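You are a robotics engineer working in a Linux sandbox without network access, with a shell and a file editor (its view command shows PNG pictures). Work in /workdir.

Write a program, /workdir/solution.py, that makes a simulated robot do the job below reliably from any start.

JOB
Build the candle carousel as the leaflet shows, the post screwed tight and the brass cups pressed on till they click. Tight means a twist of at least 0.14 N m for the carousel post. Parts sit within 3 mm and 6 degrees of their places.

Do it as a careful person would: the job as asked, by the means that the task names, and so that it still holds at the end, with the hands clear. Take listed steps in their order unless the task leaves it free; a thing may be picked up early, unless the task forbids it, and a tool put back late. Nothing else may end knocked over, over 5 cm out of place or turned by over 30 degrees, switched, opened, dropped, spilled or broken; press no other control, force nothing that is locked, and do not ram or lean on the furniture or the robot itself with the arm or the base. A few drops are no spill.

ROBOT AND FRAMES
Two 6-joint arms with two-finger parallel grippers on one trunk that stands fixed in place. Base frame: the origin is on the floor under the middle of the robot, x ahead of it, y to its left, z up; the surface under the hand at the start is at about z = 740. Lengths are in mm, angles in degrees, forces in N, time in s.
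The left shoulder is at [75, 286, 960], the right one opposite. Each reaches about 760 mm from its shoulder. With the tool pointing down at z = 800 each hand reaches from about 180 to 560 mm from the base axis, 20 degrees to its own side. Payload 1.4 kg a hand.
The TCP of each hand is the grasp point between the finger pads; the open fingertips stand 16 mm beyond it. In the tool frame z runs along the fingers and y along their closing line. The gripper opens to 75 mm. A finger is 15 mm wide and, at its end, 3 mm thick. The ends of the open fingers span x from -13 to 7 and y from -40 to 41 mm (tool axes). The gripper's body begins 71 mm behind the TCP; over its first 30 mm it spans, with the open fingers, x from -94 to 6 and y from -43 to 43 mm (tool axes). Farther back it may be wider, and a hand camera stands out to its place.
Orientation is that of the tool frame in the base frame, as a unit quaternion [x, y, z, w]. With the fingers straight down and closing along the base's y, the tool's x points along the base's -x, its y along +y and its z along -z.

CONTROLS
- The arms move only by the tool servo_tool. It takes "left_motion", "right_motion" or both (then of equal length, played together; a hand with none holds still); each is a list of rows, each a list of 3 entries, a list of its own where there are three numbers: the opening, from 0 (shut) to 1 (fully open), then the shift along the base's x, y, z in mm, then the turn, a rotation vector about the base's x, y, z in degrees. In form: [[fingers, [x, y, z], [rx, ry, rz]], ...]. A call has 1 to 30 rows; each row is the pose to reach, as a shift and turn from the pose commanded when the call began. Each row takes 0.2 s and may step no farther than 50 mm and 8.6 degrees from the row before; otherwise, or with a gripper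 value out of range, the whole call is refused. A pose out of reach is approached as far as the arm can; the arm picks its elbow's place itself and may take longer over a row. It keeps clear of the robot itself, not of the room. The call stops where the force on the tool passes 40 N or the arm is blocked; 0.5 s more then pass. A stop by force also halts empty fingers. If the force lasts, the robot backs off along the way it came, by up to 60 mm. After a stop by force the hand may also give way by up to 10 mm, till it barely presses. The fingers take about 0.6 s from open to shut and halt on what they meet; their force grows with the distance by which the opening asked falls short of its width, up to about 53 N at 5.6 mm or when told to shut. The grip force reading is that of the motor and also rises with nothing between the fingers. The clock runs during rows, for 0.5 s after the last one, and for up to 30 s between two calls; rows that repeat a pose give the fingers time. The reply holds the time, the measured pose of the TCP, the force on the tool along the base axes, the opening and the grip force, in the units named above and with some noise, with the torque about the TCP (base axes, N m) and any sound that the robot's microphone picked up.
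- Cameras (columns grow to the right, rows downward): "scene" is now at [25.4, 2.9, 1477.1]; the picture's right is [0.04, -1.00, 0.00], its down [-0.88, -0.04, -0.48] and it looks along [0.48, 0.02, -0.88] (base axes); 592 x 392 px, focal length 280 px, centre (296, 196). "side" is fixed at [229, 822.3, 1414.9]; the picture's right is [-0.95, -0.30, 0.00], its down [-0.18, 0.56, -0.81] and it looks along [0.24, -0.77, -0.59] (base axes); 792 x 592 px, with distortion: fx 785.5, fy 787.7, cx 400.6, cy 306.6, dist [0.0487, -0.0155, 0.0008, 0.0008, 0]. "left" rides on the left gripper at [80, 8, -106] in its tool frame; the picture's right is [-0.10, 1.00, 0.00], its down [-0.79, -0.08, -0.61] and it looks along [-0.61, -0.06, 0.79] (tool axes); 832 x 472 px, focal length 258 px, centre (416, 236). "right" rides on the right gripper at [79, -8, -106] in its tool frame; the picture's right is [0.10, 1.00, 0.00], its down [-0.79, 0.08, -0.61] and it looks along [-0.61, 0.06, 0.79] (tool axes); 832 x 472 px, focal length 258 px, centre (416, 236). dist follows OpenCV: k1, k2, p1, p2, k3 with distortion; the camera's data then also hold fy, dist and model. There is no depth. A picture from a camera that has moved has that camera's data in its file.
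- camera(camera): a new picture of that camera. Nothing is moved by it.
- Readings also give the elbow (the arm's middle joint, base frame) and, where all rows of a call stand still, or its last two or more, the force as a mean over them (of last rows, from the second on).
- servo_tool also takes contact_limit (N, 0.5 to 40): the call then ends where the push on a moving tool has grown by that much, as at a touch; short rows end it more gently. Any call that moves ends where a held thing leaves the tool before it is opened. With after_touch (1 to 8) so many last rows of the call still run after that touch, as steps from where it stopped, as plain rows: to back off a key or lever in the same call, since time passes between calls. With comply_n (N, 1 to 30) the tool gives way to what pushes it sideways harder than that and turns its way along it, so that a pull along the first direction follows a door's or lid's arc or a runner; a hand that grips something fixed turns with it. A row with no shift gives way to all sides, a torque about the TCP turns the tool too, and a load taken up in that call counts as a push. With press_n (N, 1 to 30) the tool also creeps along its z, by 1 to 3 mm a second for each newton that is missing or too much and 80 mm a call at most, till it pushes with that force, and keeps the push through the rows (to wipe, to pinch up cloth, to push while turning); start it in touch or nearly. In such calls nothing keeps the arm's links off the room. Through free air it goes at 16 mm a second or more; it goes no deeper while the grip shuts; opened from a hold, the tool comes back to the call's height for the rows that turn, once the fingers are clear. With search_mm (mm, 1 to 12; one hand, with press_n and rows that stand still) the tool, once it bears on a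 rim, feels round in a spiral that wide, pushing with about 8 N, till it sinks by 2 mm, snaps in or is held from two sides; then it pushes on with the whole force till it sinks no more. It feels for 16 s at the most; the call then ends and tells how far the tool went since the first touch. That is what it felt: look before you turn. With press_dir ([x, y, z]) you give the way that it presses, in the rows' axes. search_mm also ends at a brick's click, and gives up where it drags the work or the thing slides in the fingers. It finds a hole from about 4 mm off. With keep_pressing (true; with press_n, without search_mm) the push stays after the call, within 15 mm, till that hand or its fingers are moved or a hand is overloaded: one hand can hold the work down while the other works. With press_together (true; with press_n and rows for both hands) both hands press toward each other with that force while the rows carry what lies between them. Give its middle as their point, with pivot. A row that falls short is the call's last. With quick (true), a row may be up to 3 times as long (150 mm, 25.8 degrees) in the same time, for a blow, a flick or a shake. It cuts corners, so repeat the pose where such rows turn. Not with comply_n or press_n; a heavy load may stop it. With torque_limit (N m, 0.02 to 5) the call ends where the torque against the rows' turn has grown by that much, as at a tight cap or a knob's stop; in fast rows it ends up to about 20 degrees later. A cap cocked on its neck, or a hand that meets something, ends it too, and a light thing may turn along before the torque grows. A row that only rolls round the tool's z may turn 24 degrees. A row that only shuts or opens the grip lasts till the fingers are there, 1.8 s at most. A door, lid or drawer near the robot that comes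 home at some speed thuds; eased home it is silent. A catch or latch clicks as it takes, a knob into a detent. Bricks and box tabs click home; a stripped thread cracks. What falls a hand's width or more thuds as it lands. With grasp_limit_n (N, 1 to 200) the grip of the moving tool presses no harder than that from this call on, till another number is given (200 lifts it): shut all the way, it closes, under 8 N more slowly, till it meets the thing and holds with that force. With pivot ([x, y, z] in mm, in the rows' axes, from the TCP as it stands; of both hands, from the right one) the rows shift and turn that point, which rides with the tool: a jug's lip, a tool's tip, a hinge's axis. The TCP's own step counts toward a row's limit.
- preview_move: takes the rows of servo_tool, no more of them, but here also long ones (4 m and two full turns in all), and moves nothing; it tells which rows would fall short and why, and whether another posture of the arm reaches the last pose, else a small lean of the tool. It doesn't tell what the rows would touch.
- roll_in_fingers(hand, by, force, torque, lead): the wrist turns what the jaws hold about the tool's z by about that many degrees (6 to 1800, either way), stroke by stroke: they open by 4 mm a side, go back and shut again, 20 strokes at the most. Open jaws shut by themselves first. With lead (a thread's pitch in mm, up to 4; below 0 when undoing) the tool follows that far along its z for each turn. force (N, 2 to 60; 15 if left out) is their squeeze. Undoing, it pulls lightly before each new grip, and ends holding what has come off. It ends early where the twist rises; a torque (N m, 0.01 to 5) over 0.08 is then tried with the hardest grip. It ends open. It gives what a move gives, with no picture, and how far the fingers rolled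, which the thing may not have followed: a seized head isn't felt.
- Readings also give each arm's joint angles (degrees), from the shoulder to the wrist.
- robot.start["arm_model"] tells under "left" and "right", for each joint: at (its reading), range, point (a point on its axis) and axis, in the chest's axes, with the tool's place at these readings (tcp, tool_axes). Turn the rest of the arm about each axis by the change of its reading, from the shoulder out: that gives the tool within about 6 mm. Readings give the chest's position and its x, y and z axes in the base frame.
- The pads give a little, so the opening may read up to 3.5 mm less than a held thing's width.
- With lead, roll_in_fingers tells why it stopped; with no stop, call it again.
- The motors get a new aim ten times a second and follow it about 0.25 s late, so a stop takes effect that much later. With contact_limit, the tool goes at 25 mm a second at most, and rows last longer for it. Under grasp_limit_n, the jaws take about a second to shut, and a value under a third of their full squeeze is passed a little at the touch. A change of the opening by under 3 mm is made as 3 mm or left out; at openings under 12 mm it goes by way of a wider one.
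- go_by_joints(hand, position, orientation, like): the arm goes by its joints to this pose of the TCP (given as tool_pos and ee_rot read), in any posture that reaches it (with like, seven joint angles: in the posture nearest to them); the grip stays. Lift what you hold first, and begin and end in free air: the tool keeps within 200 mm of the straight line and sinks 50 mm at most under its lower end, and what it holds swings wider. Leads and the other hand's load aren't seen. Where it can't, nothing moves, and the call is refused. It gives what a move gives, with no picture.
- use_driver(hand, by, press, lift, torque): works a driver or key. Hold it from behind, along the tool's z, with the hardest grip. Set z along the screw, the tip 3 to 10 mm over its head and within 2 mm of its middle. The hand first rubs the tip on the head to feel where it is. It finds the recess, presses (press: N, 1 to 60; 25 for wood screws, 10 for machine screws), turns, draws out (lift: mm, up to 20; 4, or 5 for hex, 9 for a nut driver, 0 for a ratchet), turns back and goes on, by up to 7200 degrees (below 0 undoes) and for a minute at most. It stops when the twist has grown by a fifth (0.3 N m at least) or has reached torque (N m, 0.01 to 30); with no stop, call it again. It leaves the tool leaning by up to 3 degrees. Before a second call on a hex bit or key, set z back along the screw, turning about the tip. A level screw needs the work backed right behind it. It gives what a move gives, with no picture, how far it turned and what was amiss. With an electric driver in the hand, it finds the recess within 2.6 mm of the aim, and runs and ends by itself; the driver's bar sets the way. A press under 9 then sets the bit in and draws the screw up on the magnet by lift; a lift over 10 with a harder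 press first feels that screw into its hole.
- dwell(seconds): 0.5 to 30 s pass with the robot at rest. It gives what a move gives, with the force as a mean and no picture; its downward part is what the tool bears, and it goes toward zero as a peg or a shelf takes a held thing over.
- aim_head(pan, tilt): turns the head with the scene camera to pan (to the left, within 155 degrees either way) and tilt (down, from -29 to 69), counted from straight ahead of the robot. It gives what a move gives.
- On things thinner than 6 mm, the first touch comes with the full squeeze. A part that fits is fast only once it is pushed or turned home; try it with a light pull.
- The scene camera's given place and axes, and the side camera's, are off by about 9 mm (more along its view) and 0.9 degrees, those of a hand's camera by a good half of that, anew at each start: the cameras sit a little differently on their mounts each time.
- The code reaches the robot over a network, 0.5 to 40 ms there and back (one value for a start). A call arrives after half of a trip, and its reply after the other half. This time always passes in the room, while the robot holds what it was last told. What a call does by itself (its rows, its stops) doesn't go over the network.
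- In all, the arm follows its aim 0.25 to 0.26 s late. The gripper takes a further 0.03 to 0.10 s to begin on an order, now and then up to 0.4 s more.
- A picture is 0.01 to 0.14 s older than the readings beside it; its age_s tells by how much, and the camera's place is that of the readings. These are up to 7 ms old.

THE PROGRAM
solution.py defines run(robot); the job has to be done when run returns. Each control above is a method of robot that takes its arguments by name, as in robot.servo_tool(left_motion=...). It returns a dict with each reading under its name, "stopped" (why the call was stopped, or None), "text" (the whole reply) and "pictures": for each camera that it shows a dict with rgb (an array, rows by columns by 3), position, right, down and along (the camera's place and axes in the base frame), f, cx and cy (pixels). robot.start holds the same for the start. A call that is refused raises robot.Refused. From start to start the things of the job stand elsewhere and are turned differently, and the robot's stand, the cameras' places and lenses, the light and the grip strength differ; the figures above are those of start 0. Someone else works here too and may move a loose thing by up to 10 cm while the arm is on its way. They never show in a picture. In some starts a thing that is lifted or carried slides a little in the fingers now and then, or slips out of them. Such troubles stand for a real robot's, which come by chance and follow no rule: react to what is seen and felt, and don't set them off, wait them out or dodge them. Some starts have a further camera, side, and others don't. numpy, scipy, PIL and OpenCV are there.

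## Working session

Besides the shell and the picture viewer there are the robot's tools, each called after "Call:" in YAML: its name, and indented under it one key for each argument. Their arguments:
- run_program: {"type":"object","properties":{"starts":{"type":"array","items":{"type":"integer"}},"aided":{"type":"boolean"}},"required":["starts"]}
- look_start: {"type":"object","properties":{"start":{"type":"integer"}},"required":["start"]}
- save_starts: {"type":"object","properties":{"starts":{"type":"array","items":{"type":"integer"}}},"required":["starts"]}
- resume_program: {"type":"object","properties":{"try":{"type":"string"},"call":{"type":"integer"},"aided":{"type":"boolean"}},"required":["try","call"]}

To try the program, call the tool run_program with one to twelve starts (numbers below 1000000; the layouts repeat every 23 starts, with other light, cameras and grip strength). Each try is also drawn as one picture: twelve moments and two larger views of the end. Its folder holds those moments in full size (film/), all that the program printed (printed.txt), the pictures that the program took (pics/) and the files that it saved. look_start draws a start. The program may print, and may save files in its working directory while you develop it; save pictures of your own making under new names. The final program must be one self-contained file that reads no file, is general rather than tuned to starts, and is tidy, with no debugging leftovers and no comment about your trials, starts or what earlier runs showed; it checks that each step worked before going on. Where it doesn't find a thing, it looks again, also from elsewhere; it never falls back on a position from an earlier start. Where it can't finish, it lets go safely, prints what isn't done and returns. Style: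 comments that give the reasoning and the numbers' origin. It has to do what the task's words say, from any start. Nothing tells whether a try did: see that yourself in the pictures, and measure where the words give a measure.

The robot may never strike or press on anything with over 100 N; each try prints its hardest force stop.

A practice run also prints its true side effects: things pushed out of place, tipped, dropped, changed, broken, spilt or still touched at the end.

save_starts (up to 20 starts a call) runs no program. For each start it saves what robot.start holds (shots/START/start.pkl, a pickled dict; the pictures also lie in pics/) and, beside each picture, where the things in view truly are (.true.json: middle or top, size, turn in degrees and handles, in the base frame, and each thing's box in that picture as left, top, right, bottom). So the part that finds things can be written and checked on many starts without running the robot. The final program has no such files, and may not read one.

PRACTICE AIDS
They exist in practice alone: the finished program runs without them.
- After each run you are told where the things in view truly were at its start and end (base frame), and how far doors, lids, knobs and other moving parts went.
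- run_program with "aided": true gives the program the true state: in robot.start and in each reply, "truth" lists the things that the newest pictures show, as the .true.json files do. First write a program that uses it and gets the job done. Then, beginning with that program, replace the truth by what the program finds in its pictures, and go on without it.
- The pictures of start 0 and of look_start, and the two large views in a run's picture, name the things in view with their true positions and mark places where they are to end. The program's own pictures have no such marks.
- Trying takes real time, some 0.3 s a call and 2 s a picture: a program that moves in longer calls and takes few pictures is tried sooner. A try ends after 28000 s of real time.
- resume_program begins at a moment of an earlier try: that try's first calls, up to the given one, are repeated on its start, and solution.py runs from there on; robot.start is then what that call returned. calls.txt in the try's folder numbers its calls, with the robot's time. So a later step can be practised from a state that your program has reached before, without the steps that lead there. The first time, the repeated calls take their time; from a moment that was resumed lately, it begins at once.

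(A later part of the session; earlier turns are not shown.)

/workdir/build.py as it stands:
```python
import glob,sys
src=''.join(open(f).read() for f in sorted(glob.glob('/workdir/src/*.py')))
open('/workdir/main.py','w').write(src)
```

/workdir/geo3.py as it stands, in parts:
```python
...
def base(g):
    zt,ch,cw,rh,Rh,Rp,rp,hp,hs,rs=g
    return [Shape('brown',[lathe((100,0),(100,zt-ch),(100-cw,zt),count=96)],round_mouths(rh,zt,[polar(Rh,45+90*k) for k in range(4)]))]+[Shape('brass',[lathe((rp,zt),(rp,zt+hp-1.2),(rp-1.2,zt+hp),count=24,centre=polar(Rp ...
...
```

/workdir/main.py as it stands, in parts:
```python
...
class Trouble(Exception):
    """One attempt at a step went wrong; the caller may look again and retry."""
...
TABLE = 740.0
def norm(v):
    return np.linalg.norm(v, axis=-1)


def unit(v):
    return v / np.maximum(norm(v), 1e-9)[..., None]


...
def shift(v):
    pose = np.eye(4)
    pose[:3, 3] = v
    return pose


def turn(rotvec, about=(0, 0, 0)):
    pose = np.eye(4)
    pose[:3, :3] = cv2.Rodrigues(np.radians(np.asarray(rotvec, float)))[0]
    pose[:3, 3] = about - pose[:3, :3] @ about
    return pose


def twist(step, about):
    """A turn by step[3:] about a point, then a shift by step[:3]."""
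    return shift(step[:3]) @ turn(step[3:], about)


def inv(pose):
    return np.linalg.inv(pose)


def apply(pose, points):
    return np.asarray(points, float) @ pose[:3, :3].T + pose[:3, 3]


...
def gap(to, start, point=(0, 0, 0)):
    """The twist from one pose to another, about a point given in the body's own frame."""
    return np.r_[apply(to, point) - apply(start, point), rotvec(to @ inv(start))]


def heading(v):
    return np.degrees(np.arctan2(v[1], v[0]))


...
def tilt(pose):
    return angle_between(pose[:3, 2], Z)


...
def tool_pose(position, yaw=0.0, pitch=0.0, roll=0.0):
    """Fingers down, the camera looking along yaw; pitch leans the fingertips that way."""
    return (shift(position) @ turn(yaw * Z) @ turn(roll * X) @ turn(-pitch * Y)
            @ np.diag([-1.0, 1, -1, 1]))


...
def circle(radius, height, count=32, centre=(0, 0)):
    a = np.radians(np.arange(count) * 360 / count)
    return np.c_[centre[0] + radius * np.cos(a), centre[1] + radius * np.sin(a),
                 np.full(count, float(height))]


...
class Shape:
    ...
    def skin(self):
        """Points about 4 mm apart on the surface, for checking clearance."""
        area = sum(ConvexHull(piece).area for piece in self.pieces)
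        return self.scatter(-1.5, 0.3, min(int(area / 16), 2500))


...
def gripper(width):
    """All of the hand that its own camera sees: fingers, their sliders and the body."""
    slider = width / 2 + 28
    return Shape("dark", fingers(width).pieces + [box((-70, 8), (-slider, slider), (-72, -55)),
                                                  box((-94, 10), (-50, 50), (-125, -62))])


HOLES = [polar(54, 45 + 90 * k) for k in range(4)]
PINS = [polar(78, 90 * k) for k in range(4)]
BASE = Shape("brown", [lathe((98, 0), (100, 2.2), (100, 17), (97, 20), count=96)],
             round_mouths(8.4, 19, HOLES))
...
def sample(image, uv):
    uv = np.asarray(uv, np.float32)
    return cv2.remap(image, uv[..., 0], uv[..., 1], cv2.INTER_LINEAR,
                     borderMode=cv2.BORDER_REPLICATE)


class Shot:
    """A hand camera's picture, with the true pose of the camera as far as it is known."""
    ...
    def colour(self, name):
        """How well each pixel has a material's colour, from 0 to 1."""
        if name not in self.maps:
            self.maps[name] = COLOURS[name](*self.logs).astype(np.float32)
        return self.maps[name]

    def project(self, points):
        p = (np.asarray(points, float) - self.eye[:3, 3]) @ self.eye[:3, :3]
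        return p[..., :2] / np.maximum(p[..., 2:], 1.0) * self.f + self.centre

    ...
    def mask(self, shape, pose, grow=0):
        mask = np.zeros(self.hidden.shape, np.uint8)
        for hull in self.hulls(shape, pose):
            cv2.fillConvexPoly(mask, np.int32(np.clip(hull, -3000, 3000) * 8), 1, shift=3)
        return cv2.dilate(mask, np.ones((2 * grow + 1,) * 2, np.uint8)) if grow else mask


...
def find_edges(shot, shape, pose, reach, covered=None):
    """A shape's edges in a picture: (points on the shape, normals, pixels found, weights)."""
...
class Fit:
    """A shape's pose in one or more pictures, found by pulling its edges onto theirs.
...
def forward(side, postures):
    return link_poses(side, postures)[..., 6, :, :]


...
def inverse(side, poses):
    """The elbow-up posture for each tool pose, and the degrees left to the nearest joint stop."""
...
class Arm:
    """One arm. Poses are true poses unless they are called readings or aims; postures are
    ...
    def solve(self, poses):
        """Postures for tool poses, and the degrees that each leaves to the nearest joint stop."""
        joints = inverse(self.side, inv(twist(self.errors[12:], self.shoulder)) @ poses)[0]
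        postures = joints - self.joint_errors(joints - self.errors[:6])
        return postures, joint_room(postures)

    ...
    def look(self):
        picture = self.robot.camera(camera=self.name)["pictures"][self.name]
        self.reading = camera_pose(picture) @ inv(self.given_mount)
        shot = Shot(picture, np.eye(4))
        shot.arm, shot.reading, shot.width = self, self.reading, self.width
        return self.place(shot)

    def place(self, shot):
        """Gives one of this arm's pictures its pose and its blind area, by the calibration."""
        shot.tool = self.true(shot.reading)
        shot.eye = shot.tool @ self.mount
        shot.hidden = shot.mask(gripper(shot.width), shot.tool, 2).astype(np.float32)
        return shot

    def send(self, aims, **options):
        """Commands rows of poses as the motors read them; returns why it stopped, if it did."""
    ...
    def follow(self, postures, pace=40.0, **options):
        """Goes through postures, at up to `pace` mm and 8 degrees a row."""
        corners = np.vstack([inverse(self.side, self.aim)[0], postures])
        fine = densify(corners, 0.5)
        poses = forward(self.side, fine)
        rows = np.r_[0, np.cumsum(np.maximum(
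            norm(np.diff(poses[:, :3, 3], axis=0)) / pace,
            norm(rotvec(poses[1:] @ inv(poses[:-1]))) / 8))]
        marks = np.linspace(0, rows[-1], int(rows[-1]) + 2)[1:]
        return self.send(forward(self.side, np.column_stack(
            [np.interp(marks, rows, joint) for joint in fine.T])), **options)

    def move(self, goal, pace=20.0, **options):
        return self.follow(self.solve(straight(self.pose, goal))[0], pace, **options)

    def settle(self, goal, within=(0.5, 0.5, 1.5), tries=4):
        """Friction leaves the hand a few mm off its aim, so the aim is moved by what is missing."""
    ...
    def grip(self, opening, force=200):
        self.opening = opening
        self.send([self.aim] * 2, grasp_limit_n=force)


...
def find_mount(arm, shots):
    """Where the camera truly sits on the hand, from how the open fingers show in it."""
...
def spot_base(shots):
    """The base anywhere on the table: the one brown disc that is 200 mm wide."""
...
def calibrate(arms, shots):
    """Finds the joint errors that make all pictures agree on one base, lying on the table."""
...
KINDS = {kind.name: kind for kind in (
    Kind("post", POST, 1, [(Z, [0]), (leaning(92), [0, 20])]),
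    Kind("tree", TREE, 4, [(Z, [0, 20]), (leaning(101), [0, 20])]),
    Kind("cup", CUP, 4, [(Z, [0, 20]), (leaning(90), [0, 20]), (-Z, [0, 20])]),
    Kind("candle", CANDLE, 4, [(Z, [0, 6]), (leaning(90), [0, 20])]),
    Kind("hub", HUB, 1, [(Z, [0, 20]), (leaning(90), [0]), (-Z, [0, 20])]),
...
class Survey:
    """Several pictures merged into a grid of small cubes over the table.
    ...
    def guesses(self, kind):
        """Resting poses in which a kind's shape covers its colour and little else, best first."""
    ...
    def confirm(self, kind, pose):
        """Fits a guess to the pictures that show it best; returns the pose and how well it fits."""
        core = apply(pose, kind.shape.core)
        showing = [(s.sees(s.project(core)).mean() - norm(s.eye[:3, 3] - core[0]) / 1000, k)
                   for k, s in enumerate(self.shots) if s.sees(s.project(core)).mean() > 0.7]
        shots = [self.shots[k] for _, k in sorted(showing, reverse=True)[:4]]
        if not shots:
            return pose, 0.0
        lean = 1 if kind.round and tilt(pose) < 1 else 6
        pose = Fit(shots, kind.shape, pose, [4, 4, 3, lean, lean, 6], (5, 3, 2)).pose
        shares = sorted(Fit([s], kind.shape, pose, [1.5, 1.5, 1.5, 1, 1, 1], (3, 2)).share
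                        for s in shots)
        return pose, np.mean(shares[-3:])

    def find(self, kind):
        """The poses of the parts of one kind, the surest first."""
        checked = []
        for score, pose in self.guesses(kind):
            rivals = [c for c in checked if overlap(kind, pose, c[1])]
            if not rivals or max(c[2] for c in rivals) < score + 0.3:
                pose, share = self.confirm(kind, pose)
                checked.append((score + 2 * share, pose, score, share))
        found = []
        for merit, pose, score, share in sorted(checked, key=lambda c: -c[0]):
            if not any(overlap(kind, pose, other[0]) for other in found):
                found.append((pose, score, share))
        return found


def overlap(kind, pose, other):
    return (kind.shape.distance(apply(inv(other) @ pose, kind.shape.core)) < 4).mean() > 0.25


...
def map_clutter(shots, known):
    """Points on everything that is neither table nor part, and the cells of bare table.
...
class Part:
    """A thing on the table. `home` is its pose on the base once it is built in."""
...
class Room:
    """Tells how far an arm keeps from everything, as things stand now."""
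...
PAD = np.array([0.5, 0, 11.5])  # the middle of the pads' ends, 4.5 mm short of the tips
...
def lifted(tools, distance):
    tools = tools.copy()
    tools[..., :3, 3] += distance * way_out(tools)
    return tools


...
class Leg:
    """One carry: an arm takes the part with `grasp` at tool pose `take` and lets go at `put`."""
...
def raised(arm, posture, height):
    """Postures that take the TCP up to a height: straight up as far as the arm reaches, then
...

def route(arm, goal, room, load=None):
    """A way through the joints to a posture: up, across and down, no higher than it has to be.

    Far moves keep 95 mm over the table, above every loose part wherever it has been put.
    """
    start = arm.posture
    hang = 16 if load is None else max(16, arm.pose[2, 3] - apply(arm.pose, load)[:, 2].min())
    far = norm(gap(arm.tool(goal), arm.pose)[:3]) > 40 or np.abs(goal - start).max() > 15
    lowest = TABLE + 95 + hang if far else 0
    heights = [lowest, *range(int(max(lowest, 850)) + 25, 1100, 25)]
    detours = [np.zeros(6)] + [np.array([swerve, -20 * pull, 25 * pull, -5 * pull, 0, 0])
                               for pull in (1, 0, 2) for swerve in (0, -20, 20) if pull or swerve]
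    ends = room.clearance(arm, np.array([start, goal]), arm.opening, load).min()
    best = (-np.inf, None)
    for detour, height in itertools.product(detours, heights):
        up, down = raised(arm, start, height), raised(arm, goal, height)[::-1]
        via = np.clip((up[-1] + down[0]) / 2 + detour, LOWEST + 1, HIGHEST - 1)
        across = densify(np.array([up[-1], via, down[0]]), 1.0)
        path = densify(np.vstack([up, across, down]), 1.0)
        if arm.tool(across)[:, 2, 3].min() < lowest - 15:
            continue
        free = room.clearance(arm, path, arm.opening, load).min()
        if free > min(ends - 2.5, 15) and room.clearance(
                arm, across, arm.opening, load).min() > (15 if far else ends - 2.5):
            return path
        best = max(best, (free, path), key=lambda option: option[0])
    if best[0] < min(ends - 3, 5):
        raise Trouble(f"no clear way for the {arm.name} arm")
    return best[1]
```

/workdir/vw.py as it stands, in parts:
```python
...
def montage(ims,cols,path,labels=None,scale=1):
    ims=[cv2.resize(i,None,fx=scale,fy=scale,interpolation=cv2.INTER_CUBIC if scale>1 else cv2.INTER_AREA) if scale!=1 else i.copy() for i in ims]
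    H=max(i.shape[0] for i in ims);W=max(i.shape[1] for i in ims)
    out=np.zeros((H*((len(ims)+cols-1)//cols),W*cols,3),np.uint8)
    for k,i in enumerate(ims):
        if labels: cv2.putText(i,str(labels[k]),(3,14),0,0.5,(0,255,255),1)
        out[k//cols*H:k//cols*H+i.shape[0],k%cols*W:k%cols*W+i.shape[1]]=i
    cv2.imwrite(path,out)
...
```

```bash
cd /workdir; python - <<'E'
s=open('src/h_plan.py').read()
s=s.replace('''def route(arm, goal, room, load=None):''','''def route(arm, goal, room, load=None, over=95):''').replace("Far moves keep 95 mm over the table, above every loose part wherever it has been put.","Far moves keep `over` mm above the table: 95 clears any loose part, wherever it has been put.").replace("lowest = TABLE + 95 + hang","lowest = TABLE + over + hang")
open('src/h_plan.py','w').write(s)
s=open('src/d_arm.py').read()
s=s.replace('''        return self.send(forward(self.side, np.column_stack(
            [np.interp(marks, rows, joint) for joint in fine.T])), **options)
''','''        stopped = self.send(forward(self.side, np.column_stack(
            [np.interp(marks, rows, joint) for joint in fine.T])), **options)
        if rows[-1] > 3:  # a press leaves the true aim unknown; on average it is the reading
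            self.aim = shift(0.3 * gap(self.reading, self.aim)[:3]) @ self.aim
        return stopped
''')
open('src/d_arm.py','w').write(s)
s=open('src/f_parts.py').read()
a=s.index("    def find(self, kind):"); b=s.index("def overlap")
s=s[:a]+'''    def find(self, kind, taken):
        """The poses of the parts of one kind, the surest first, leaving out those in `taken`."""
        checked = []
        for score, pose in self.guesses(kind):
            rivals = [c[0] for c in checked if overlap(kind, pose, c[1])]
            if any(overlap(kind, pose, other) for other in taken) or max(rivals + [0]) > 1.9 + score:
                continue
            pose, share = self.confirm(kind, pose)
            if score > 0.55 and share > 0.45:
                # A hub or cup looks much the same upside down, but is rarely so.
                checked.append((score + 2 * share + 0.3 * (kind.round and tilt(pose) < 10), pose))
        found = []
        for _, pose in sorted(checked, key=lambda c: -c[0]):
            if not any(overlap(kind, pose, other) for other in found):
                found.append(pose)
        return found[:kind.count - len(taken)]


'''+s[b:]
s=s.replace('''        lean = 1 if kind.round and tilt(pose) < 1 else 6
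        pose = Fit(shots, kind.shape, pose, [4, 4, 3, lean, lean, 6], (5, 3, 2)).pose
''','''        lean = 0.3 if kind.round and abs(pose[2, 2]) > 0.99 else 6
        pose = Fit(shots, kind.shape, pose, [4, 4, 0.3, lean, lean, 6], (5, 3, 2)).pose
''')
open('src/f_parts.py','w').write(s)
E
cat > src/i_bench.py <<'E'


# ---------------------------------------------------------------------------------------------
# Looking over the table and moving about it
# ---------------------------------------------------------------------------------------------

# TCP, yaw and pitch from which the left camera sees its half of the table and the middle, each
# place from several sides. The right arm mirrors them.
TABLE_VIEWS = [((260, 380, 965), 0, -8), ((260, 170, 965), 0, -8), ((290, 20, 945), -70, 0),
               ((470, 100, 940), -25, 10), ((500, 330, 940), 0, 10), ((430, 400, 940), -80, 0),
               ((380, 100, 940), 55, 0)]
PARKED = ((230, 430, 980), 25, 5)


def view_posture(arm, view):
    position, yaw, pitch = view
    return inverse(arm.side, tool_pose(np.multiply(position, [1, arm.side, 1]),
                                       yaw * arm.side, pitch))[0]


def views_of(arm, point, count, height=935):
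    """Postures, as unlike each other as can be, in which the camera sees a point well."""
    poses = []
    for yaw, pitch, roll, across, up in itertools.product(
            range(-120, 121, 20), (0, 15, 30), (-25, 0, 25), (-0.6, 0, 0.6), (0.25, 0.5)):
        pose = tool_pose([0, 0, height], yaw, pitch, roll)
        eye = pose @ arm.mount
        ray = unit(eye[:3, :3] @ [across, -up, 1])
        pose[:2, 3] = point[:2] - (eye[:3, 3] + ray * (TABLE + 20 - eye[2, 3]) / ray[2])[:2]
        if ray[2] < -0.6 and 270 < pose[0, 3] < 560 and pose[1, 3] * arm.side > -150:
            poses.append(pose)
    postures, slack = inverse(arm.side, np.reshape(poses, (-1, 4, 4)))
    postures, weight = postures[slack > 8], np.array([1, 1, 1, 1, 1, 0.4])
    if len(postures) <= count:
        return list(postures)
    chosen = [np.abs((postures - postures.mean(0)) * weight).sum(1).argmax()]
    while len(chosen) < count:
        chosen.append(norm((postures[:, None] - postures[chosen]) * weight).min(1).argmax())
    return sorted(postures[chosen], key=lambda posture: -posture[5])


def best_overlap(shot, shape, poses):
    """Of several poses, the one in which a shape covers its colour best in a picture."""
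    def cover(points):
        uv = shot.project(np.c_[points, np.ones(len(points))] @ poses[:, :3].swapaxes(1, 2))
        seen = sample(shot.hidden, uv) < 0.5
        return (sample(shot.colour(shape.colour), uv) * seen).sum(1) / (seen.sum(1) + 1)

    return poses[(cover(shape.core) - cover(shape.halo)).argmax()]


class Bench:
    """The two arms, and what is known of the table."""

    def __init__(self, robot):
        self.arms = [Arm(robot, name) for name in ("left", "right")]
        self.base = shift([0, 0, TABLE])
        self.clutter, self.bare = np.zeros((0, 3)), None
        self.parts = []
        self.busy = list(self.arms)  # those that are not parked

    def built(self, name=None):
        return [p for p in self.parts if p.home is not None and name in (None, p.kind.name)]

    def loose(self, name):
        return [p for p in self.parts if p.home is None and p.kind.name == name]

    def room(self, without=None):
        return Room(self.clutter, self.base, [part for part in self.parts if part is not without])

    def set_base(self, pose):
        self.base = pose
        for part in self.built():
            part.pose = pose @ part.home

    def park(self, arm):
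        if arm in self.busy:
            self.go(arm, view_posture(arm, PARKED), over=170)
            self.busy.remove(arm)

    def go(self, arm, posture, part=None, over=95):
        load = None if part is None else apply(part.held, part.shape.skin[:150])
        stopped = arm.follow(route(arm, posture, self.room(part), load, over))
        if stopped:
            raise Trouble(f"the {arm.name} arm was stopped on its way: {stopped}")

    def travel(self, arm, posture, part=None, over=95):
        """Only one arm at a time is over the table, so they never meet."""
        for other in self.arms:
            if other is not arm:
                self.park(other)
        if arm not in self.busy:
            self.busy.append(arm)
        self.go(arm, posture, part, over)

    def pictures(self, arm, postures):
        shots = []
        for posture in postures:
            if self.built("hub"):
                posture = raised(arm, posture, 985)[-1]
            self.travel(arm, posture, over=170)
            shots.append(arm.look())
        return shots

    def first_look(self):
        """Calibrates both arms and surveys the table."""
        shots = []
        for arm in self.arms:
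            own = self.pictures(arm, [view_posture(arm, view) for view in TABLE_VIEWS])
            find_mount(arm, own[:4])
            shots += [arm.place(shot) for shot in own]
            shots += self.pictures(arm, views_of(arm, spot_base(shots)[:3, 3], 5))
        self.base = calibrate(self.arms, shots)
        self.take_stock(shots)

    def take_stock(self, shots):
        """Finds all loose parts and everything that is in the way."""
        survey = Survey(shots)
        self.parts = self.built() + [
            Part(kind, pose) for name, kind in KINDS.items() if len(self.built(name)) < kind.count
            for pose in survey.find(kind, [part.pose for part in self.built(name)])]
        self.clutter, self.bare = map_clutter(
            shots, [(BASE, self.base)] + [(part.shape, part.pose) for part in self.parts])
E
cat > src/j_handle.py <<'E'


# ---------------------------------------------------------------------------------------------
# Taking and putting
# ---------------------------------------------------------------------------------------------

def hover(arm, tool, wanted):
    """The posture that far out from a tool pose, or as far out as the arm reaches."""
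    postures, slack = arm.solve(np.array([lifted(tool, d) for d in np.arange(0, wanted + 1, 5.0)]))
    return postures[max(np.argmin(np.r_[slack, 0] > 1) - 1, 0)]


def spun_like(kind, pose, other):
    """A round part's pose, turned about its own axis to match another."""
    return pose @ turn(heading((inv(pose) @ other)[:, 0]) * Z) if kind.round else pose


class Hands(Bench):
    def sight(self, shot, part, wide):
        """Updates a loose part's pose from a close picture."""
        prior, upright = part.pose, part.kind.round and abs(part.pose[2, 2]) > 0.98
        start, lean = prior, 0.3 if upright else 4
        if wide:
            about = apply(prior, part.shape.middle)
            start = best_overlap(shot, part.shape, np.array([
                twist([x, y, 0, 0, 0, yaw], about) @ prior for x in range(-15, 16, 3)
                for y in range(-15, 16, 3) for yaw in ([0] if upright else range(-16, 17, 4))]))
        fit = Fit([shot], part.shape, start, [6, 6, 1.5, lean, lean, 6] if wide
                  else [2, 2, 1.5, lean, lean, 3], (8, 5, 3, 2, 2) if wide else (5, 3, 2, 2))
        if fit.share < 0.45:
            raise Trouble(f"a {part.kind.name} is not where it was")
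        part.pose = fit.pose

    def take(self, leg):
        arm, part, grasp = leg.arm, leg.part, leg.grasp
        tool = inv(part.pose) @ leg.take
        arm.opening = grasp.opening
        self.travel(arm, hover(arm, leg.take, 75))
        self.sight(arm.look(), part, True)
        arm.follow([hover(arm, part.pose @ tool, 60)])
        arm.move(lifted(part.pose @ tool, 14), contact_limit=20)
        self.sight(arm.look(), part, False)
        arm.move(part.pose @ tool, contact_limit=20)
        arm.settle(part.pose @ tool, (0.7, 0.7, 1))
        # The pads centre the part and square it; only what lies along them stays as it was.
        offset = gap(inv(arm.pose) @ part.pose, inv(tool), apply(tool, PAD))
        part.held = twist(offset * [1, 0, 1, 0, 1, 0], PAD) @ inv(tool)
        arm.grip(0, 25)
        if abs(arm.width - grasp.width) > 3:
            raise Trouble(f"the fingers closed to {arm.width:.1f} mm on a {part.kind.name}")
        arm.move(shift(30 * Z) @ arm.pose)

    def feel_held(self, shot, part):
        prior = shot.tool @ part.held
        fit = Fit([shot], part.shape, prior, [1, 0.5, 1, 0.7, 3, 0.7], (5, 3, 2, 2), axes=shot.tool)
        part.held = inv(shot.tool) @ fit.pose
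        return fit

    def find_seat(self, shot, part, wide):
        cover = [shot.mask(part.shape, shot.tool @ part.held, 2)]
        fit = Fit([shot], BASE, self.base, [5, 5, 3, 0.5, 0.5, 3] if wide else [2, 2, 2, 0.3, 0.3, 1],
                  (10, 6, 4, 3, 2) if wide else (4, 3, 2), covered=cover)
        self.set_base(fit.pose)

    def bring(self, leg, home, depth):
        """Takes the held part to just above its seat."""
        arm, part = leg.arm, leg.part

        def target(height):
            seat = spun_like(part.kind, self.base @ home, leg.put @ part.held)
            return shift(height * Z) @ seat @ inv(part.held)

        self.travel(arm, hover(arm, target(0), depth + 30), part)
        for height, wide in ((depth + 9, True), (depth + 3, False)):
            shot = arm.look()
            self.feel_held(shot, part)
            self.find_seat(shot, part, wide)
            arm.move(target(height), 8)
            arm.settle(target(height), (0.4, 0.4, 1.5))
        return target
E
cat > dev.py <<'E'
"development only: recording, checkpoints, overlays"
import pickle,os,sys,time,numpy as np,cv2,main
np.set_printoptions(precision=1,suppress=True,linewidth=190)
class Rec:
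    def __init__(s,robot,n=0): s.r=robot; s.start=robot.start; s.Refused=robot.Refused; s.n=n; s.log=[]; s.shots=[]; s.marks={}
    def __getattr__(s,name):
        if name.startswith('_'): raise AttributeError(name)
        def call(**k):
            r=getattr(s.r,name)(**k); s.n+=1; s.log.append((s.n,name,k,{a:b for a,b in r.items() if a!='pictures'})); return r
        return call
R=None
def install(robot,n=0):
    global R; R=Rec(robot,n); look=main.Arm.look; init=main.Fit.__init__
    def look2(a):
        s=look(a); s.rec=dict(n=R.n,arm=a.name,eye=s.eye,tool=s.tool,width=s.width,f=s.f,centre=s.centre,fits=[],tag=sys._getframe(1).f_code.co_name); R.shots.append(s.rec); return s
    def init2(f,shots,shape,prior,*a,**k):
        init(f,shots,shape,prior,*a,**k)
        if len(shots)==1 and hasattr(shots[0],'rec') and shots[0].rec['tag']!='pictures':
            name=[n for n,v in vars(main).items() if v is shape]; shots[0].rec['fits'].append(dict(shape=name[0] if name else '?',pose=f.pose,prior=prior,share=f.share,count=f.count,doubt=f.doubt))
    main.Arm.look=look2; main.Fit.__init__=init2; return R
class P(pickle.Pickler):
    def persistent_id(s,o):
        if isinstance(o,Rec): return ('robot',)
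        if isinstance(o,main.Kind): return ('kind',o.name)
        if isinstance(o,main.Shape): return ('shape',[n for n,v in vars(main).items() if v is o][0])
        if isinstance(o,main.Shot): return ('none',)
class U(pickle.Unpickler):
    def persistent_load(s,p): return R if p[0]=='robot' else main.KINDS[p[1]] if p[0]=='kind' else getattr(main,p[1]) if p[0]=='shape' else None
def mark(job,label=''):
    for a in job.arms: a.reply={k:v for k,v in a.reply.items() if k!='pictures'}
    with open(f'ck_{R.n}.pkl','wb') as f: P(f).dump(job)
    R.marks[R.n]=label
def load(path):
    return U(open(path,'rb')).load()
def save(): pickle.dump(dict(log=R.log,shots=R.shots,marks=R.marks),open('dev.pkl','wb'))
def begin(robot,cls):
    "a fresh job, or the checkpoint named in /workdir/resume.txt if this is a resumed try"
    if robot.start.get('clock',0)>0 or 'left_tool_pos' not in robot.start:
        d,n=open('/workdir/resume.txt').read().split(); install(robot,int(n)); job=load(f'/workdir/runs/{d}/ck_{n}.pkl'); job.__class__=cls; return job,True
    return cls(install(robot)),False
E
cat > see.py <<'E'
"development only: python see.py RUN START n1 n2 .. -> v/a.png with overlays; no numbers lists the shots"
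import sys,glob,pickle,os,cv2,numpy as np,main,vw
np.set_printoptions(precision=1,suppress=True,linewidth=190)
def opened(run,k):
    d=f'/workdir/runs/{int(run):03d}_start{k}'; D=pickle.load(open(d+'/dev.pkl','rb')); F=sorted(glob.glob(d+'/pics/*.png'),key=lambda f:int(os.path.basename(f).split('_')[0]))
    for s,f in zip(D['shots'][::-1],F[::-1]): s['file']=f
    D['by']={s['n']:s for s in D['shots']}; return D
def shot(s):
    S=main.Shot(dict(rgb=np.ascontiguousarray(cv2.imread(s['file'])[...,::-1]),f=s['f'],cx=s['centre'][0]+.5,cy=s['centre'][1]+.5),s['eye']); S.tool=s['tool']; S.width=s['width']; S.hidden=S.mask(main.gripper(S.width),S.tool,2).astype(np.float32); return S
def draw(S,fits,half=(110,90),z=2,at=None):
    c=np.int32(S.project(main.apply(S.tool,[0,0,12]) if at is None else at)); x0=int(np.clip(c[0]-half[0],0,832-2*half[0])); y0=int(np.clip(c[1]-half[1],0,472-2*half[1]))
    im=cv2.resize(np.ascontiguousarray(S.raw[y0:y0+2*half[1],x0:x0+2*half[0],::-1]),None,fx=z,fy=z,interpolation=cv2.INTER_CUBIC); im=np.uint8(255*(im/255)**.75)
    for shape,pose in fits:
        e=main.find_edges(S,shape,pose,2); uv=S.project(main.apply(pose,e[0]))
        for p,q,w in zip(uv,e[2],e[3]): cv2.circle(im,tuple(np.int32((p-[x0,y0]+.5)*z)),0,(0,255,0) if w>.2 and main.norm(p-q)<1.1 else (255,0,255),-1)
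    return im
if __name__=='__main__':
    o=dict(a.split('=') for a in sys.argv[1:] if '=' in a); A=[a for a in sys.argv[1:] if '=' not in a]; ims=[]; lab=[]
    if len(A)==2:
        for s in opened(*A)['shots']:
            if s['tag']!='pictures': print(s['n'],s['arm'][0],s['tag'],*['%s %.2f/%d %s'%(f['shape'],f['share'],f['count'],main.gap(f['pose'],f['prior'])) for f in s['fits']])
        sys.exit()
    k=A[1]
    for a in A[2:]:
        if ':' in a: k,a=a.split(':')
        s=opened(A[0],k)['by'][int(a)]; last={f['shape']:f for f in s['fits']}; h=int(o.get('h',90))
        ims.append(draw(shot(s),[] if 'raw' in o else [(getattr(main,n),f['pose']) for n,f in last.items() if n!='?'],(min(int(h*1.2),416),min(h,236)),float(o.get('z',2)))); lab.append(f'{k}:{a}')
    vw.montage(ims,int(o.get('c',3)),'v/a.png',lab)
E
python build.py; cat > solution.py <<'E'
import sys; sys.path.insert(0,'/workdir')
from main import *
import dev,traceback
def run(robot):
  job,resumed=dev.begin(robot,Hands)
  try:
    if not resumed: job.first_look(); dev.mark(job)
    print(dev.R.n,job.base[:3,3],{n:len(job.loose(n)) for n in KINDS})
    for name,homes,depth,force in (('tree',[shift([*h,10]) for h in HOLES],10,6),('cup',[shift([*h,20]) for h in PINS],6.2,8),('post',[shift(20*Z)],14,5)):
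      for it in range(1 if name=='post' else 2):
        leg=min((Leg(job.arms,p,[job.base@h for h in homes],job.room(p)) for p in job.loose(name)),key=lambda l:l.cost)
        arm,part=leg.arm,leg.part; job.take(leg); home=homes.pop(leg.seat); target=job.bring(leg,home,depth)
        def show(t): print(' ',dev.R.n,t,gap(arm.pose,target(0)),arm.force,arm.width,arm.reply['stopped'],arm.reply['text'].split('\n')[0][:150])
        print(name,arm.name,leg.choice); show('over'); dev.mark(job)
        arm.send([arm.aim]*5,press_n=force,press_dir=[0,0,-1]); show('press'); s=arm.look(); job.feel_held(s,part); job.find_seat(s,part,False); show('seen')
        if name=='cup':
            arm.grip(0,200)
            for f in (15,30): arm.send([arm.aim]*8,press_n=f,press_dir=[0,0,-1]); show(f); print([l for l in arm.reply['text'].split('\n') if 'sound' in l.lower() or 'click' in l])
        if name=='post': job.leg=None; job.cur=(arm,part); dev.mark(job); print(arm.reply['text']); break
        arm.grip(leg.grasp.width+10); arm.move(lifted(arm.pose,15)); s=arm.look(); part.home=home; job.set_base(job.base); f=Fit([s],part.shape,part.pose,[3,3,4,3,3,1]); print('  after',gap(f.pose,part.pose),f.share); arm.move(lifted(arm.pose,25))
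  except Exception: traceback.print_exc(file=sys.stdout)
  finally: dev.save()
E
```

```text
(no output)
```

Call:
run_program:
  starts: [0,3]

```text
start 0: the program ran to its end; ended at 159 s after 109 calls; force stops 0; side effects: none; picture: runs/007_start0/film.png
truly, at the start (base frame, mm): carousel base middle [450.0, -5.0, 757.0], turned -90.0 degrees; red taper candle middle [557.0, -210.0, 785.0], turned -109.0 degrees; wax fir tree middle [638.0, -260.0, 768.0], turned -90.0 degrees; red taper candle middle [543.0, -253.0, 785.0], turned -109.0 degrees; wax fir tree middle [297.0, -108.0, 768.0], turned -113.0 degrees; red taper candle middle [528.0, -295.0, 785.0], turned -109.0 degrees; wax fir tree middle [343.0, -280.0, 768.0], turned -18.0 degrees; red taper candle middle [513.0, -338.0, 785.0], turned -109.0 degrees; wax fir tree middle [286.0, -190.0, 768.0], turned 25.0 degrees; rotor hub middle [422.0, 332.0, 755.0], turned -119.0 degrees; rotor vane middle [468.0, 157.0, 746.0], turned -61.0 degrees; rotor vane middle [612.0, 233.0, 750.0], turned 79.0 degrees; rotor vane middle [264.0, 71.0, 750.0], turned 62.0 degrees; rotor vane middle [290.0, 250.0, 750.0], turned 170.0 degrees; rotor vane middle [623.0, 94.0, 750.0], turned -125.0 degrees; rotor vane middle [577.0, 379.0, 750.0], turned 65.0 degrees
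truly, at the end (base frame, mm): carousel base middle [450.0, -5.0, 757.0], turned -90.0 degrees; red taper candle middle [557.0, -210.0, 785.0], turned -109.0 degrees; wax fir tree middle [638.0, -260.0, 768.0], turned -90.0 degrees; red taper candle middle [543.0, -253.0, 785.0], turned -109.0 degrees; wax fir tree middle [406.0, 41.0, 783.0], turned -87.0 degrees; red taper candle middle [528.0, -295.0, 785.0], turned -109.0 degrees; wax fir tree middle [343.0, -280.0, 768.0], turned -18.0 degrees; red taper candle middle [513.0, -338.0, 785.0], turned -109.0 degrees; wax fir tree middle [488.0, -43.0, 783.0], turned 51.0 degrees; rotor hub middle [422.0, 332.0, 755.0], turned -119.0 degrees; rotor vane middle [468.0, 157.0, 746.0], turned -61.0 degrees; rotor vane middle [612.0, 233.0, 750.0], turned 79.0 degrees; rotor vane middle [264.0, 71.0, 750.0], turned 62.0 degrees; rotor vane middle [290.0, 250.0, 750.0], turned 170.0 degrees; rotor vane middle [623.0, 94.0, 750.0], turned -125.0 degrees; rotor vane middle [577.0, 379.0, 750.0], turned 65.0 degrees
50 [449.1  -4.  740. ] {'post': 1, 'tree': 4, 'cup': 4, 'candle': 4, 'hub': 1, 'vane': 6}
tree left 4
  70 over [ 0.6 -0.8 13.8 -0.  -0.   0.2] [-0.3 -0.4  0.7] 28.1 None clock: 117.1
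  71 press [ 1.3 -1.1  8.2 -0.2 -0.3  0.1] [-1.4  0.2  4. ] 28.1 None clock: 118.6
  72 seen [ 1.1 -1.1  8.5 -0.7 -0.8  0.2] [-1.4  0.2  4. ] 28.1 None clock: 118.6
  after [-1.9  1.6  1.9 -2.7  0.3 -0. ] 0.46236559139784944
tree left 5
  100 over [-0.2  0.3 11.9  0.2  0.   0. ] [-0.4  0.2 -1. ] 28.1 None clock: 145.2
  101 press [ 1.1 -1.1  6.  -0.1 -0.5 -0. ] [-0.3  0.8  2.3] 28.1 None clock: 146.8
  102 seen [ 1.3 -1.2  7.3  1.8  1.6 -0.1] [-0.3  0.8  2.3] 28.1 None clock: 146.8
  after [ 1.6 -1.1  3.2  0.3  0.4  0. ] 0.8666666666666667
Traceback (most recent call last):
  File "solution.py", line 12, in run
    arm,part=leg.arm,leg.part; job.take(leg); home=homes.pop(leg.seat); target=job.bring(leg,home,depth)
                               ~~~~~~~~^^^^^
  File "/workdir/main.py", line 1366, in take
    self.sight(arm.look(), part, True)
    ~~~~~~~~~~^^^^^^^^^^^^^^^^^^^^^^^^
  File "/workdir/main.py", line 1358, in sight
    raise Trouble(f"a {part.kind.name} is not where it was")
main.Trouble: a cup is not where it was

start 3: the program ran to its end; ended at 212 s after 172 calls; force stops 2, the hardest at 40 N; side effects: none; picture: runs/007_start3/film.png
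truly, at the start (base frame, mm): carousel base middle [384.0, -41.0, 757.0], turned -90.0 degrees; red taper candle middle [467.0, -265.0, 785.0], turned -88.0 degrees; wax fir tree middle [224.0, -106.0, 768.0], turned -147.0 degrees; red taper candle middle [469.0, -310.0, 785.0], turned -88.0 degrees; wax fir tree middle [536.0, -315.0, 768.0], turned -125.0 degrees; red taper candle middle [471.0, -355.0, 785.0], turned -88.0 degrees; wax fir tree middle [328.0, -180.0, 768.0], turned 99.0 degrees; red taper candle middle [472.0, -400.0, 785.0], turned -88.0 degrees; wax fir tree middle [368.0, -295.0, 768.0], turned 103.0 degrees; rotor hub middle [298.0, 212.0, 755.0], turned -80.0 degrees; rotor vane middle [424.0, 291.0, 750.0], turned -41.0 degrees; rotor vane middle [203.0, -41.0, 750.0], turned 158.0 degrees; rotor vane middle [546.0, 97.0, 750.0], turned 80.0 degrees; rotor vane middle [384.0, 128.0, 764.0], turned -90.0 degrees; rotor vane middle [440.0, 128.0, 764.0], turned -90.0 degrees; rotor vane middle [562.0, 265.0, 750.0], turned -157.0 degrees
truly, at the end (base frame, mm): carousel base middle [385.0, -41.0, 757.0], turned -90.0 degrees; red taper candle middle [467.0, -265.0, 785.0], turned -88.0 degrees; wax fir tree middle [224.0, -106.0, 768.0], turned -147.0 degrees; red taper candle middle [469.0, -310.0, 785.0], turned -88.0 degrees; wax fir tree middle [422.0, -2.0, 783.0], turned -84.0 degrees; red taper candle middle [471.0, -355.0, 785.0], turned -88.0 degrees; wax fir tree middle [346.0, -3.0, 783.0], turned 120.0 degrees; red taper candle middle [472.0, -400.0, 785.0], turned -88.0 degrees; wax fir tree middle [368.0, -295.0, 768.0], turned 103.0 degrees; rotor hub middle [298.0, 212.0, 755.0], turned -80.0 degrees; rotor vane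 middle [424.0, 291.0, 750.0], turned -41.0 degrees; rotor vane middle [203.0, -41.0, 750.0], turned 158.0 degrees; rotor vane middle [546.0, 97.0, 750.0], turned 80.0 degrees; rotor vane middle [384.0, 128.0, 764.0], turned -90.0 degrees; rotor vane middle [440.0, 128.0, 764.0], turned -90.0 degrees; rotor vane middle [562.0, 265.0, 750.0], turned -157.0 degrees
50 [384.5 -41.4 740. ] {'post': 1, 'tree': 4, 'cup': 4, 'candle': 4, 'hub': 1, 'vane': 6}
tree right 23
  69 over [-0.3 -0.4 12.6 -0.   0.   0. ] [ 1.2  0.  -0.4] 28.1 None clock: 107.2
  70 press [ 0.   0.4  2.2  0.  -0.1  0.2] [-0.8 -0.8  3.8] 28.1 None clock: 108.7
  71 seen [-0.3  0.5  3.   0.8 -0.4  0.1] [-0.8 -0.8  3.8] 28.1 None clock: 108.7
  after [ 1.2  0.5  3.5  0.3 -0.2 -0. ] 0.9368421052631579
tree right 23
  100 over [-1.4 -0.3  9.7 -0.2  0.2  0. ] [-4.  -2.4  0.8] 27.7 None clock: 137.1
  101 press [ 0.6  0.3  1.6  0.2 -0.3  0. ] [0.4 0.  2.3] 27.7 None clock: 138.6
  102 seen [ 0.1  0.6  2.8  0.9 -1.1 -0. ] [0.4 0.  2.3] 27.7 None clock: 138.6
  after [ 1.3  1.2  3.  -0.5  0.5  0. ] 0.9032258064516129
cup right 23
  128 over [-0.2 -0.1  8.8 -0.  -0.  -0.1] [-1.5 -0.6 -0.3] 23.3 None clock: 165.1
  129 press [-0.5 -0.7  1.9 -0.1  0.1 -0.2] [-0.7 -1.4  3. ] 23.3 None clock: 166.6
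  130 seen [-0.8 -0.6  2.5  0.2 -0.1 -0.2] [-0.7 -1.4  3. ] 23.3 None clock: 166.6
  132 15 [-0.1 -0.5  1.4  0.1 -0.  -0.2] [-1.4 -1.1 11.7] 23.0 None clock: 169.7
[]
  133 30 [-0.2  0.7 -0.8  0.3 -0.1 -0.2] [-6.  -5.4 22.9] 23.0 None clock: 171.8
[]
  after [-0.8 -1.1  3.1 -0.2 -0.  -0. ] 0.9012345679012346
cup right 23
  161 over [ 0.2  0.6  9.5 -0.1  0.   0.2] [-1.3 -0.7 -1.1] 23.0 None clock: 199.9
  162 press [ 0.6  0.8  7.2 -0.  -0.1  0.2] [-0.1 -0.8  5.4] 23.0 None clock: 201.4
  163 seen [ 0.8  0.7  7.5 -0.1 -0.1  0.2] [-0.1 -0.8  5.4] 23.0 None clock: 201.4
  165 15 [ 1.1  0.6  7.5 -0.2 -0.1  0.2] [-0.7 -1.6 14. ] 22.8 None clock: 204.5
[]
  166 30 [ 2.7  2.2  4.9  0.1 -0.2  0.1] [-3.9 -2.5 27.4] 22.8 None clock: 206.6
[]
  after [ 2.2 -0.8  0.7 -1.5 -2.6 -0. ] 0.15
Traceback (most recent call last):
  File "solution.py", line 12, in run
    arm,part=leg.arm,leg.part; job.take(leg); home=homes.pop(leg.seat); target=job.bring(leg,home,depth)
                               ~~~~~~~~^^^^^
  File "/workdir/main.py", line 1366, in take
    self.sight(arm.look(), part, True)
    ~~~~~~~~~~^^^^^^^^^^^^^^^^^^^^^^^^
  File "/workdir/main.py", line 1358, in sight
    raise Trouble(f"a {part.kind.name} is not where it was")
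main.Trouble: a post is not where it was
```

```bash
cd /workdir; export OMP_NUM_THREADS=1; python see.py 7 3; python see.py 7 0 | tail -3; python - <<'E'
import see
D=see.opened(7,3)
for l in D['log']:
    if l[3].get('stopped') or l[0] in (133,): print(l[0],{k:v for k,v in l[2].items() if 'motion' not in k},l[3]['text'][:700] if l[0]==133 else l[3]['stopped'])
E
```

```text
52 r take TREE 1.00/61 [ 0.2 -0.3 -2.2  0.  -0.1  3.9]
55 r take TREE 0.99/87 [ 0.8  0.2 -0.7 -0.1  0.  -0. ]
63 r bring TREE 0.94/69 [-0.1 -0.1  0.6 -0.6  0.2  0. ] BASE 0.96/212 [-1.5 -0.9 -0.8  0.2 -0.1 -0. ]
68 r bring TREE 1.00/69 [-0.  -0.2  0.2  0.1 -0.1 -0. ] BASE 0.94/198 [-0.4  0.9  0.3  0.   0.   0. ]
71 r run TREE 1.00/72 [-0.2  0.1  0.4  0.7 -0.2  0. ] BASE 0.95/186 [-0.5 -0.1 -0.3  0.   0.1  0. ]
74 r run TREE 0.94/95 [ 1.2  0.5  3.5  0.3 -0.2 -0. ]
77 r take TREE 0.98/61 [ 2.5 -1.  -1.7 -0.  -0.1 -5.2]
80 r take TREE 0.99/89 [ 0.5  0.1 -0.7 -0.   0.1  0.7]
89 r bring TREE 0.99/68 [-0.   0.   0.3 -0.8  0.9 -0. ] BASE 0.81/145 [ 1.  -0.5  0.2 -0.  -0.2 -0.1]
95 r bring TREE 1.00/68 [-0.3 -0.2  0.2  0.1 -0.1  0. ] BASE 0.81/129 [ 0.3  0.6  0.6  0.1 -0.   0. ]
102 r run TREE 0.99/69 [-0.   0.1  0.5  0.7 -0.7  0. ] BASE 0.76/109 [-0.7 -0.1 -0.7  0.   0.1  0.1]
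105 r run TREE 0.90/93 [ 1.3  1.2  3.  -0.5  0.5  0. ]
108 r take CUP 0.88/58 [-5.1 -4.1 -0.1  0.  -0.   0.1]
111 r take CUP 0.77/77 [-0.1 -0.  -0.8  0.   0.  -0.2]
120 r bring CUP 1.00/37 [-0.3 -0.6 -1.6  0.6 -0.8  0. ] BASE 0.63/139 [ 0.7 -0.8  0.  -0.2  0.1 -0.4]
126 r bring CUP 0.95/37 [-0.2  0.2  0.1  0.1 -0.   0. ] BASE 0.61/134 [-0.1  0.3  0.2 -0.   0.1  0. ]
130 r run CUP 1.00/37 [ 0.  -0.1  0.1  0.2 -0.1  0. ] BASE 0.61/130 [-0.4 -0.2 -0.4 -0.   0.   0. ]
136 r run CUP 0.90/81 [-0.8 -1.1  3.1 -0.2 -0.  -0. ]
139 r take CUP 0.84/57 [-5.7  0.7  0.1 -0.  -0.  -1.1]
142 r take CUP 0.79/77 [-0.3 -0.  -0.6 -0.1  0.  -0.3]
150 r bring CUP 1.00/34 [ 0.3  0.1  0.2  0.8 -0.8 -0. ] BASE 0.68/234 [ 1.5 -0.1  0.4  0.2  0.   0.2]
156 r bring CUP 0.91/34 [ 0.1 -0.1  0.2  0.2 -0.3  0. ] BASE 0.76/211 [-0.5  0.1  0.3 -0.  -0.   0.1]
163 r run CUP 0.68/34 [-0.1  0.1  0.1 -0.1  0.1  0. ] BASE 0.73/215 [-0.7  0.6 -0.6 -0.   0.   0.1]
169 r run CUP 0.15/80 [ 2.2 -0.8  0.7 -1.5 -2.6 -0. ]
172 r take POST 0.10/126 [0.8 0.7 0.1 0.  0.  0. ]
102 l run TREE 0.99/72 [-0.9  1.  -0.2  2.   2.1 -0. ] BASE 0.99/100 [-0.   0.2 -1.   0.1  0.   0. ]
105 l run TREE 0.87/90 [ 1.6 -1.1  3.2  0.3  0.4  0. ]
109 r take CUP 0.28/53 [ 3.1  2.3  0.2 -0.  -0.   0.4]
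133 {'press_n': 30, 'press_dir': [0, 0, -1]} clock: 171.8
left_tool_pos: [230.2, 428.8, 979.9]
left_ee_rot: [-0.216, 0.975, 0.008, 0.042]
left_contact_force: [-0.4, -0.1, -0.7]
left_mean force: [0.04, -0.23, 0.08]
left_moment: [0.03, 0.0, 0.0]
left_gripper_width: 75.0
left_gripper_force: 0.0
left_joint angles: [-35.7, -7.9, 0.0, 111.3, 71.7, 89.0, -10.7]
left_elbow: [47.0, 290.9, 1222.1]
right_tool_pos: [384.0, 30.2, 782.5]
right_ee_rot: [-0.386, 0.921, 0.029, 0.04]
right_contact_force: [-6.0, -5.4, 22.9]
right_mean force: [-4.42, -3.97, 20.0]
right_moment: [0.03, -0.12, 0.01]
right_gripper_width: 23.0
right_gripper_force: 49.4
right_joint angles: [45.1, 57.5, 0.0, 63.8, 53.2, 88.7, -0.3]
right_elbow: [230.9, -128.0, 1102.1]
right join
134 {'grasp_limit_n': 200} stopped in row 1 (right hand): the force on the tool passed its limit at 40 N (the readings are from after the stop); the commanded pose is now the measured one
167 {'grasp_limit_n': 200} stopped in row 2 (right hand): the force on the tool passed its limit at 40 N (the readings are from after the stop); the commanded pose is now the measured one
```

```bash
cd /workdir; export OMP_NUM_THREADS=1; python see.py 7 3 68 71 74 111 126 130 136 156 163 169 172 0:109 c=4 h=60 z=2.5
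```

```text
(no output)
```

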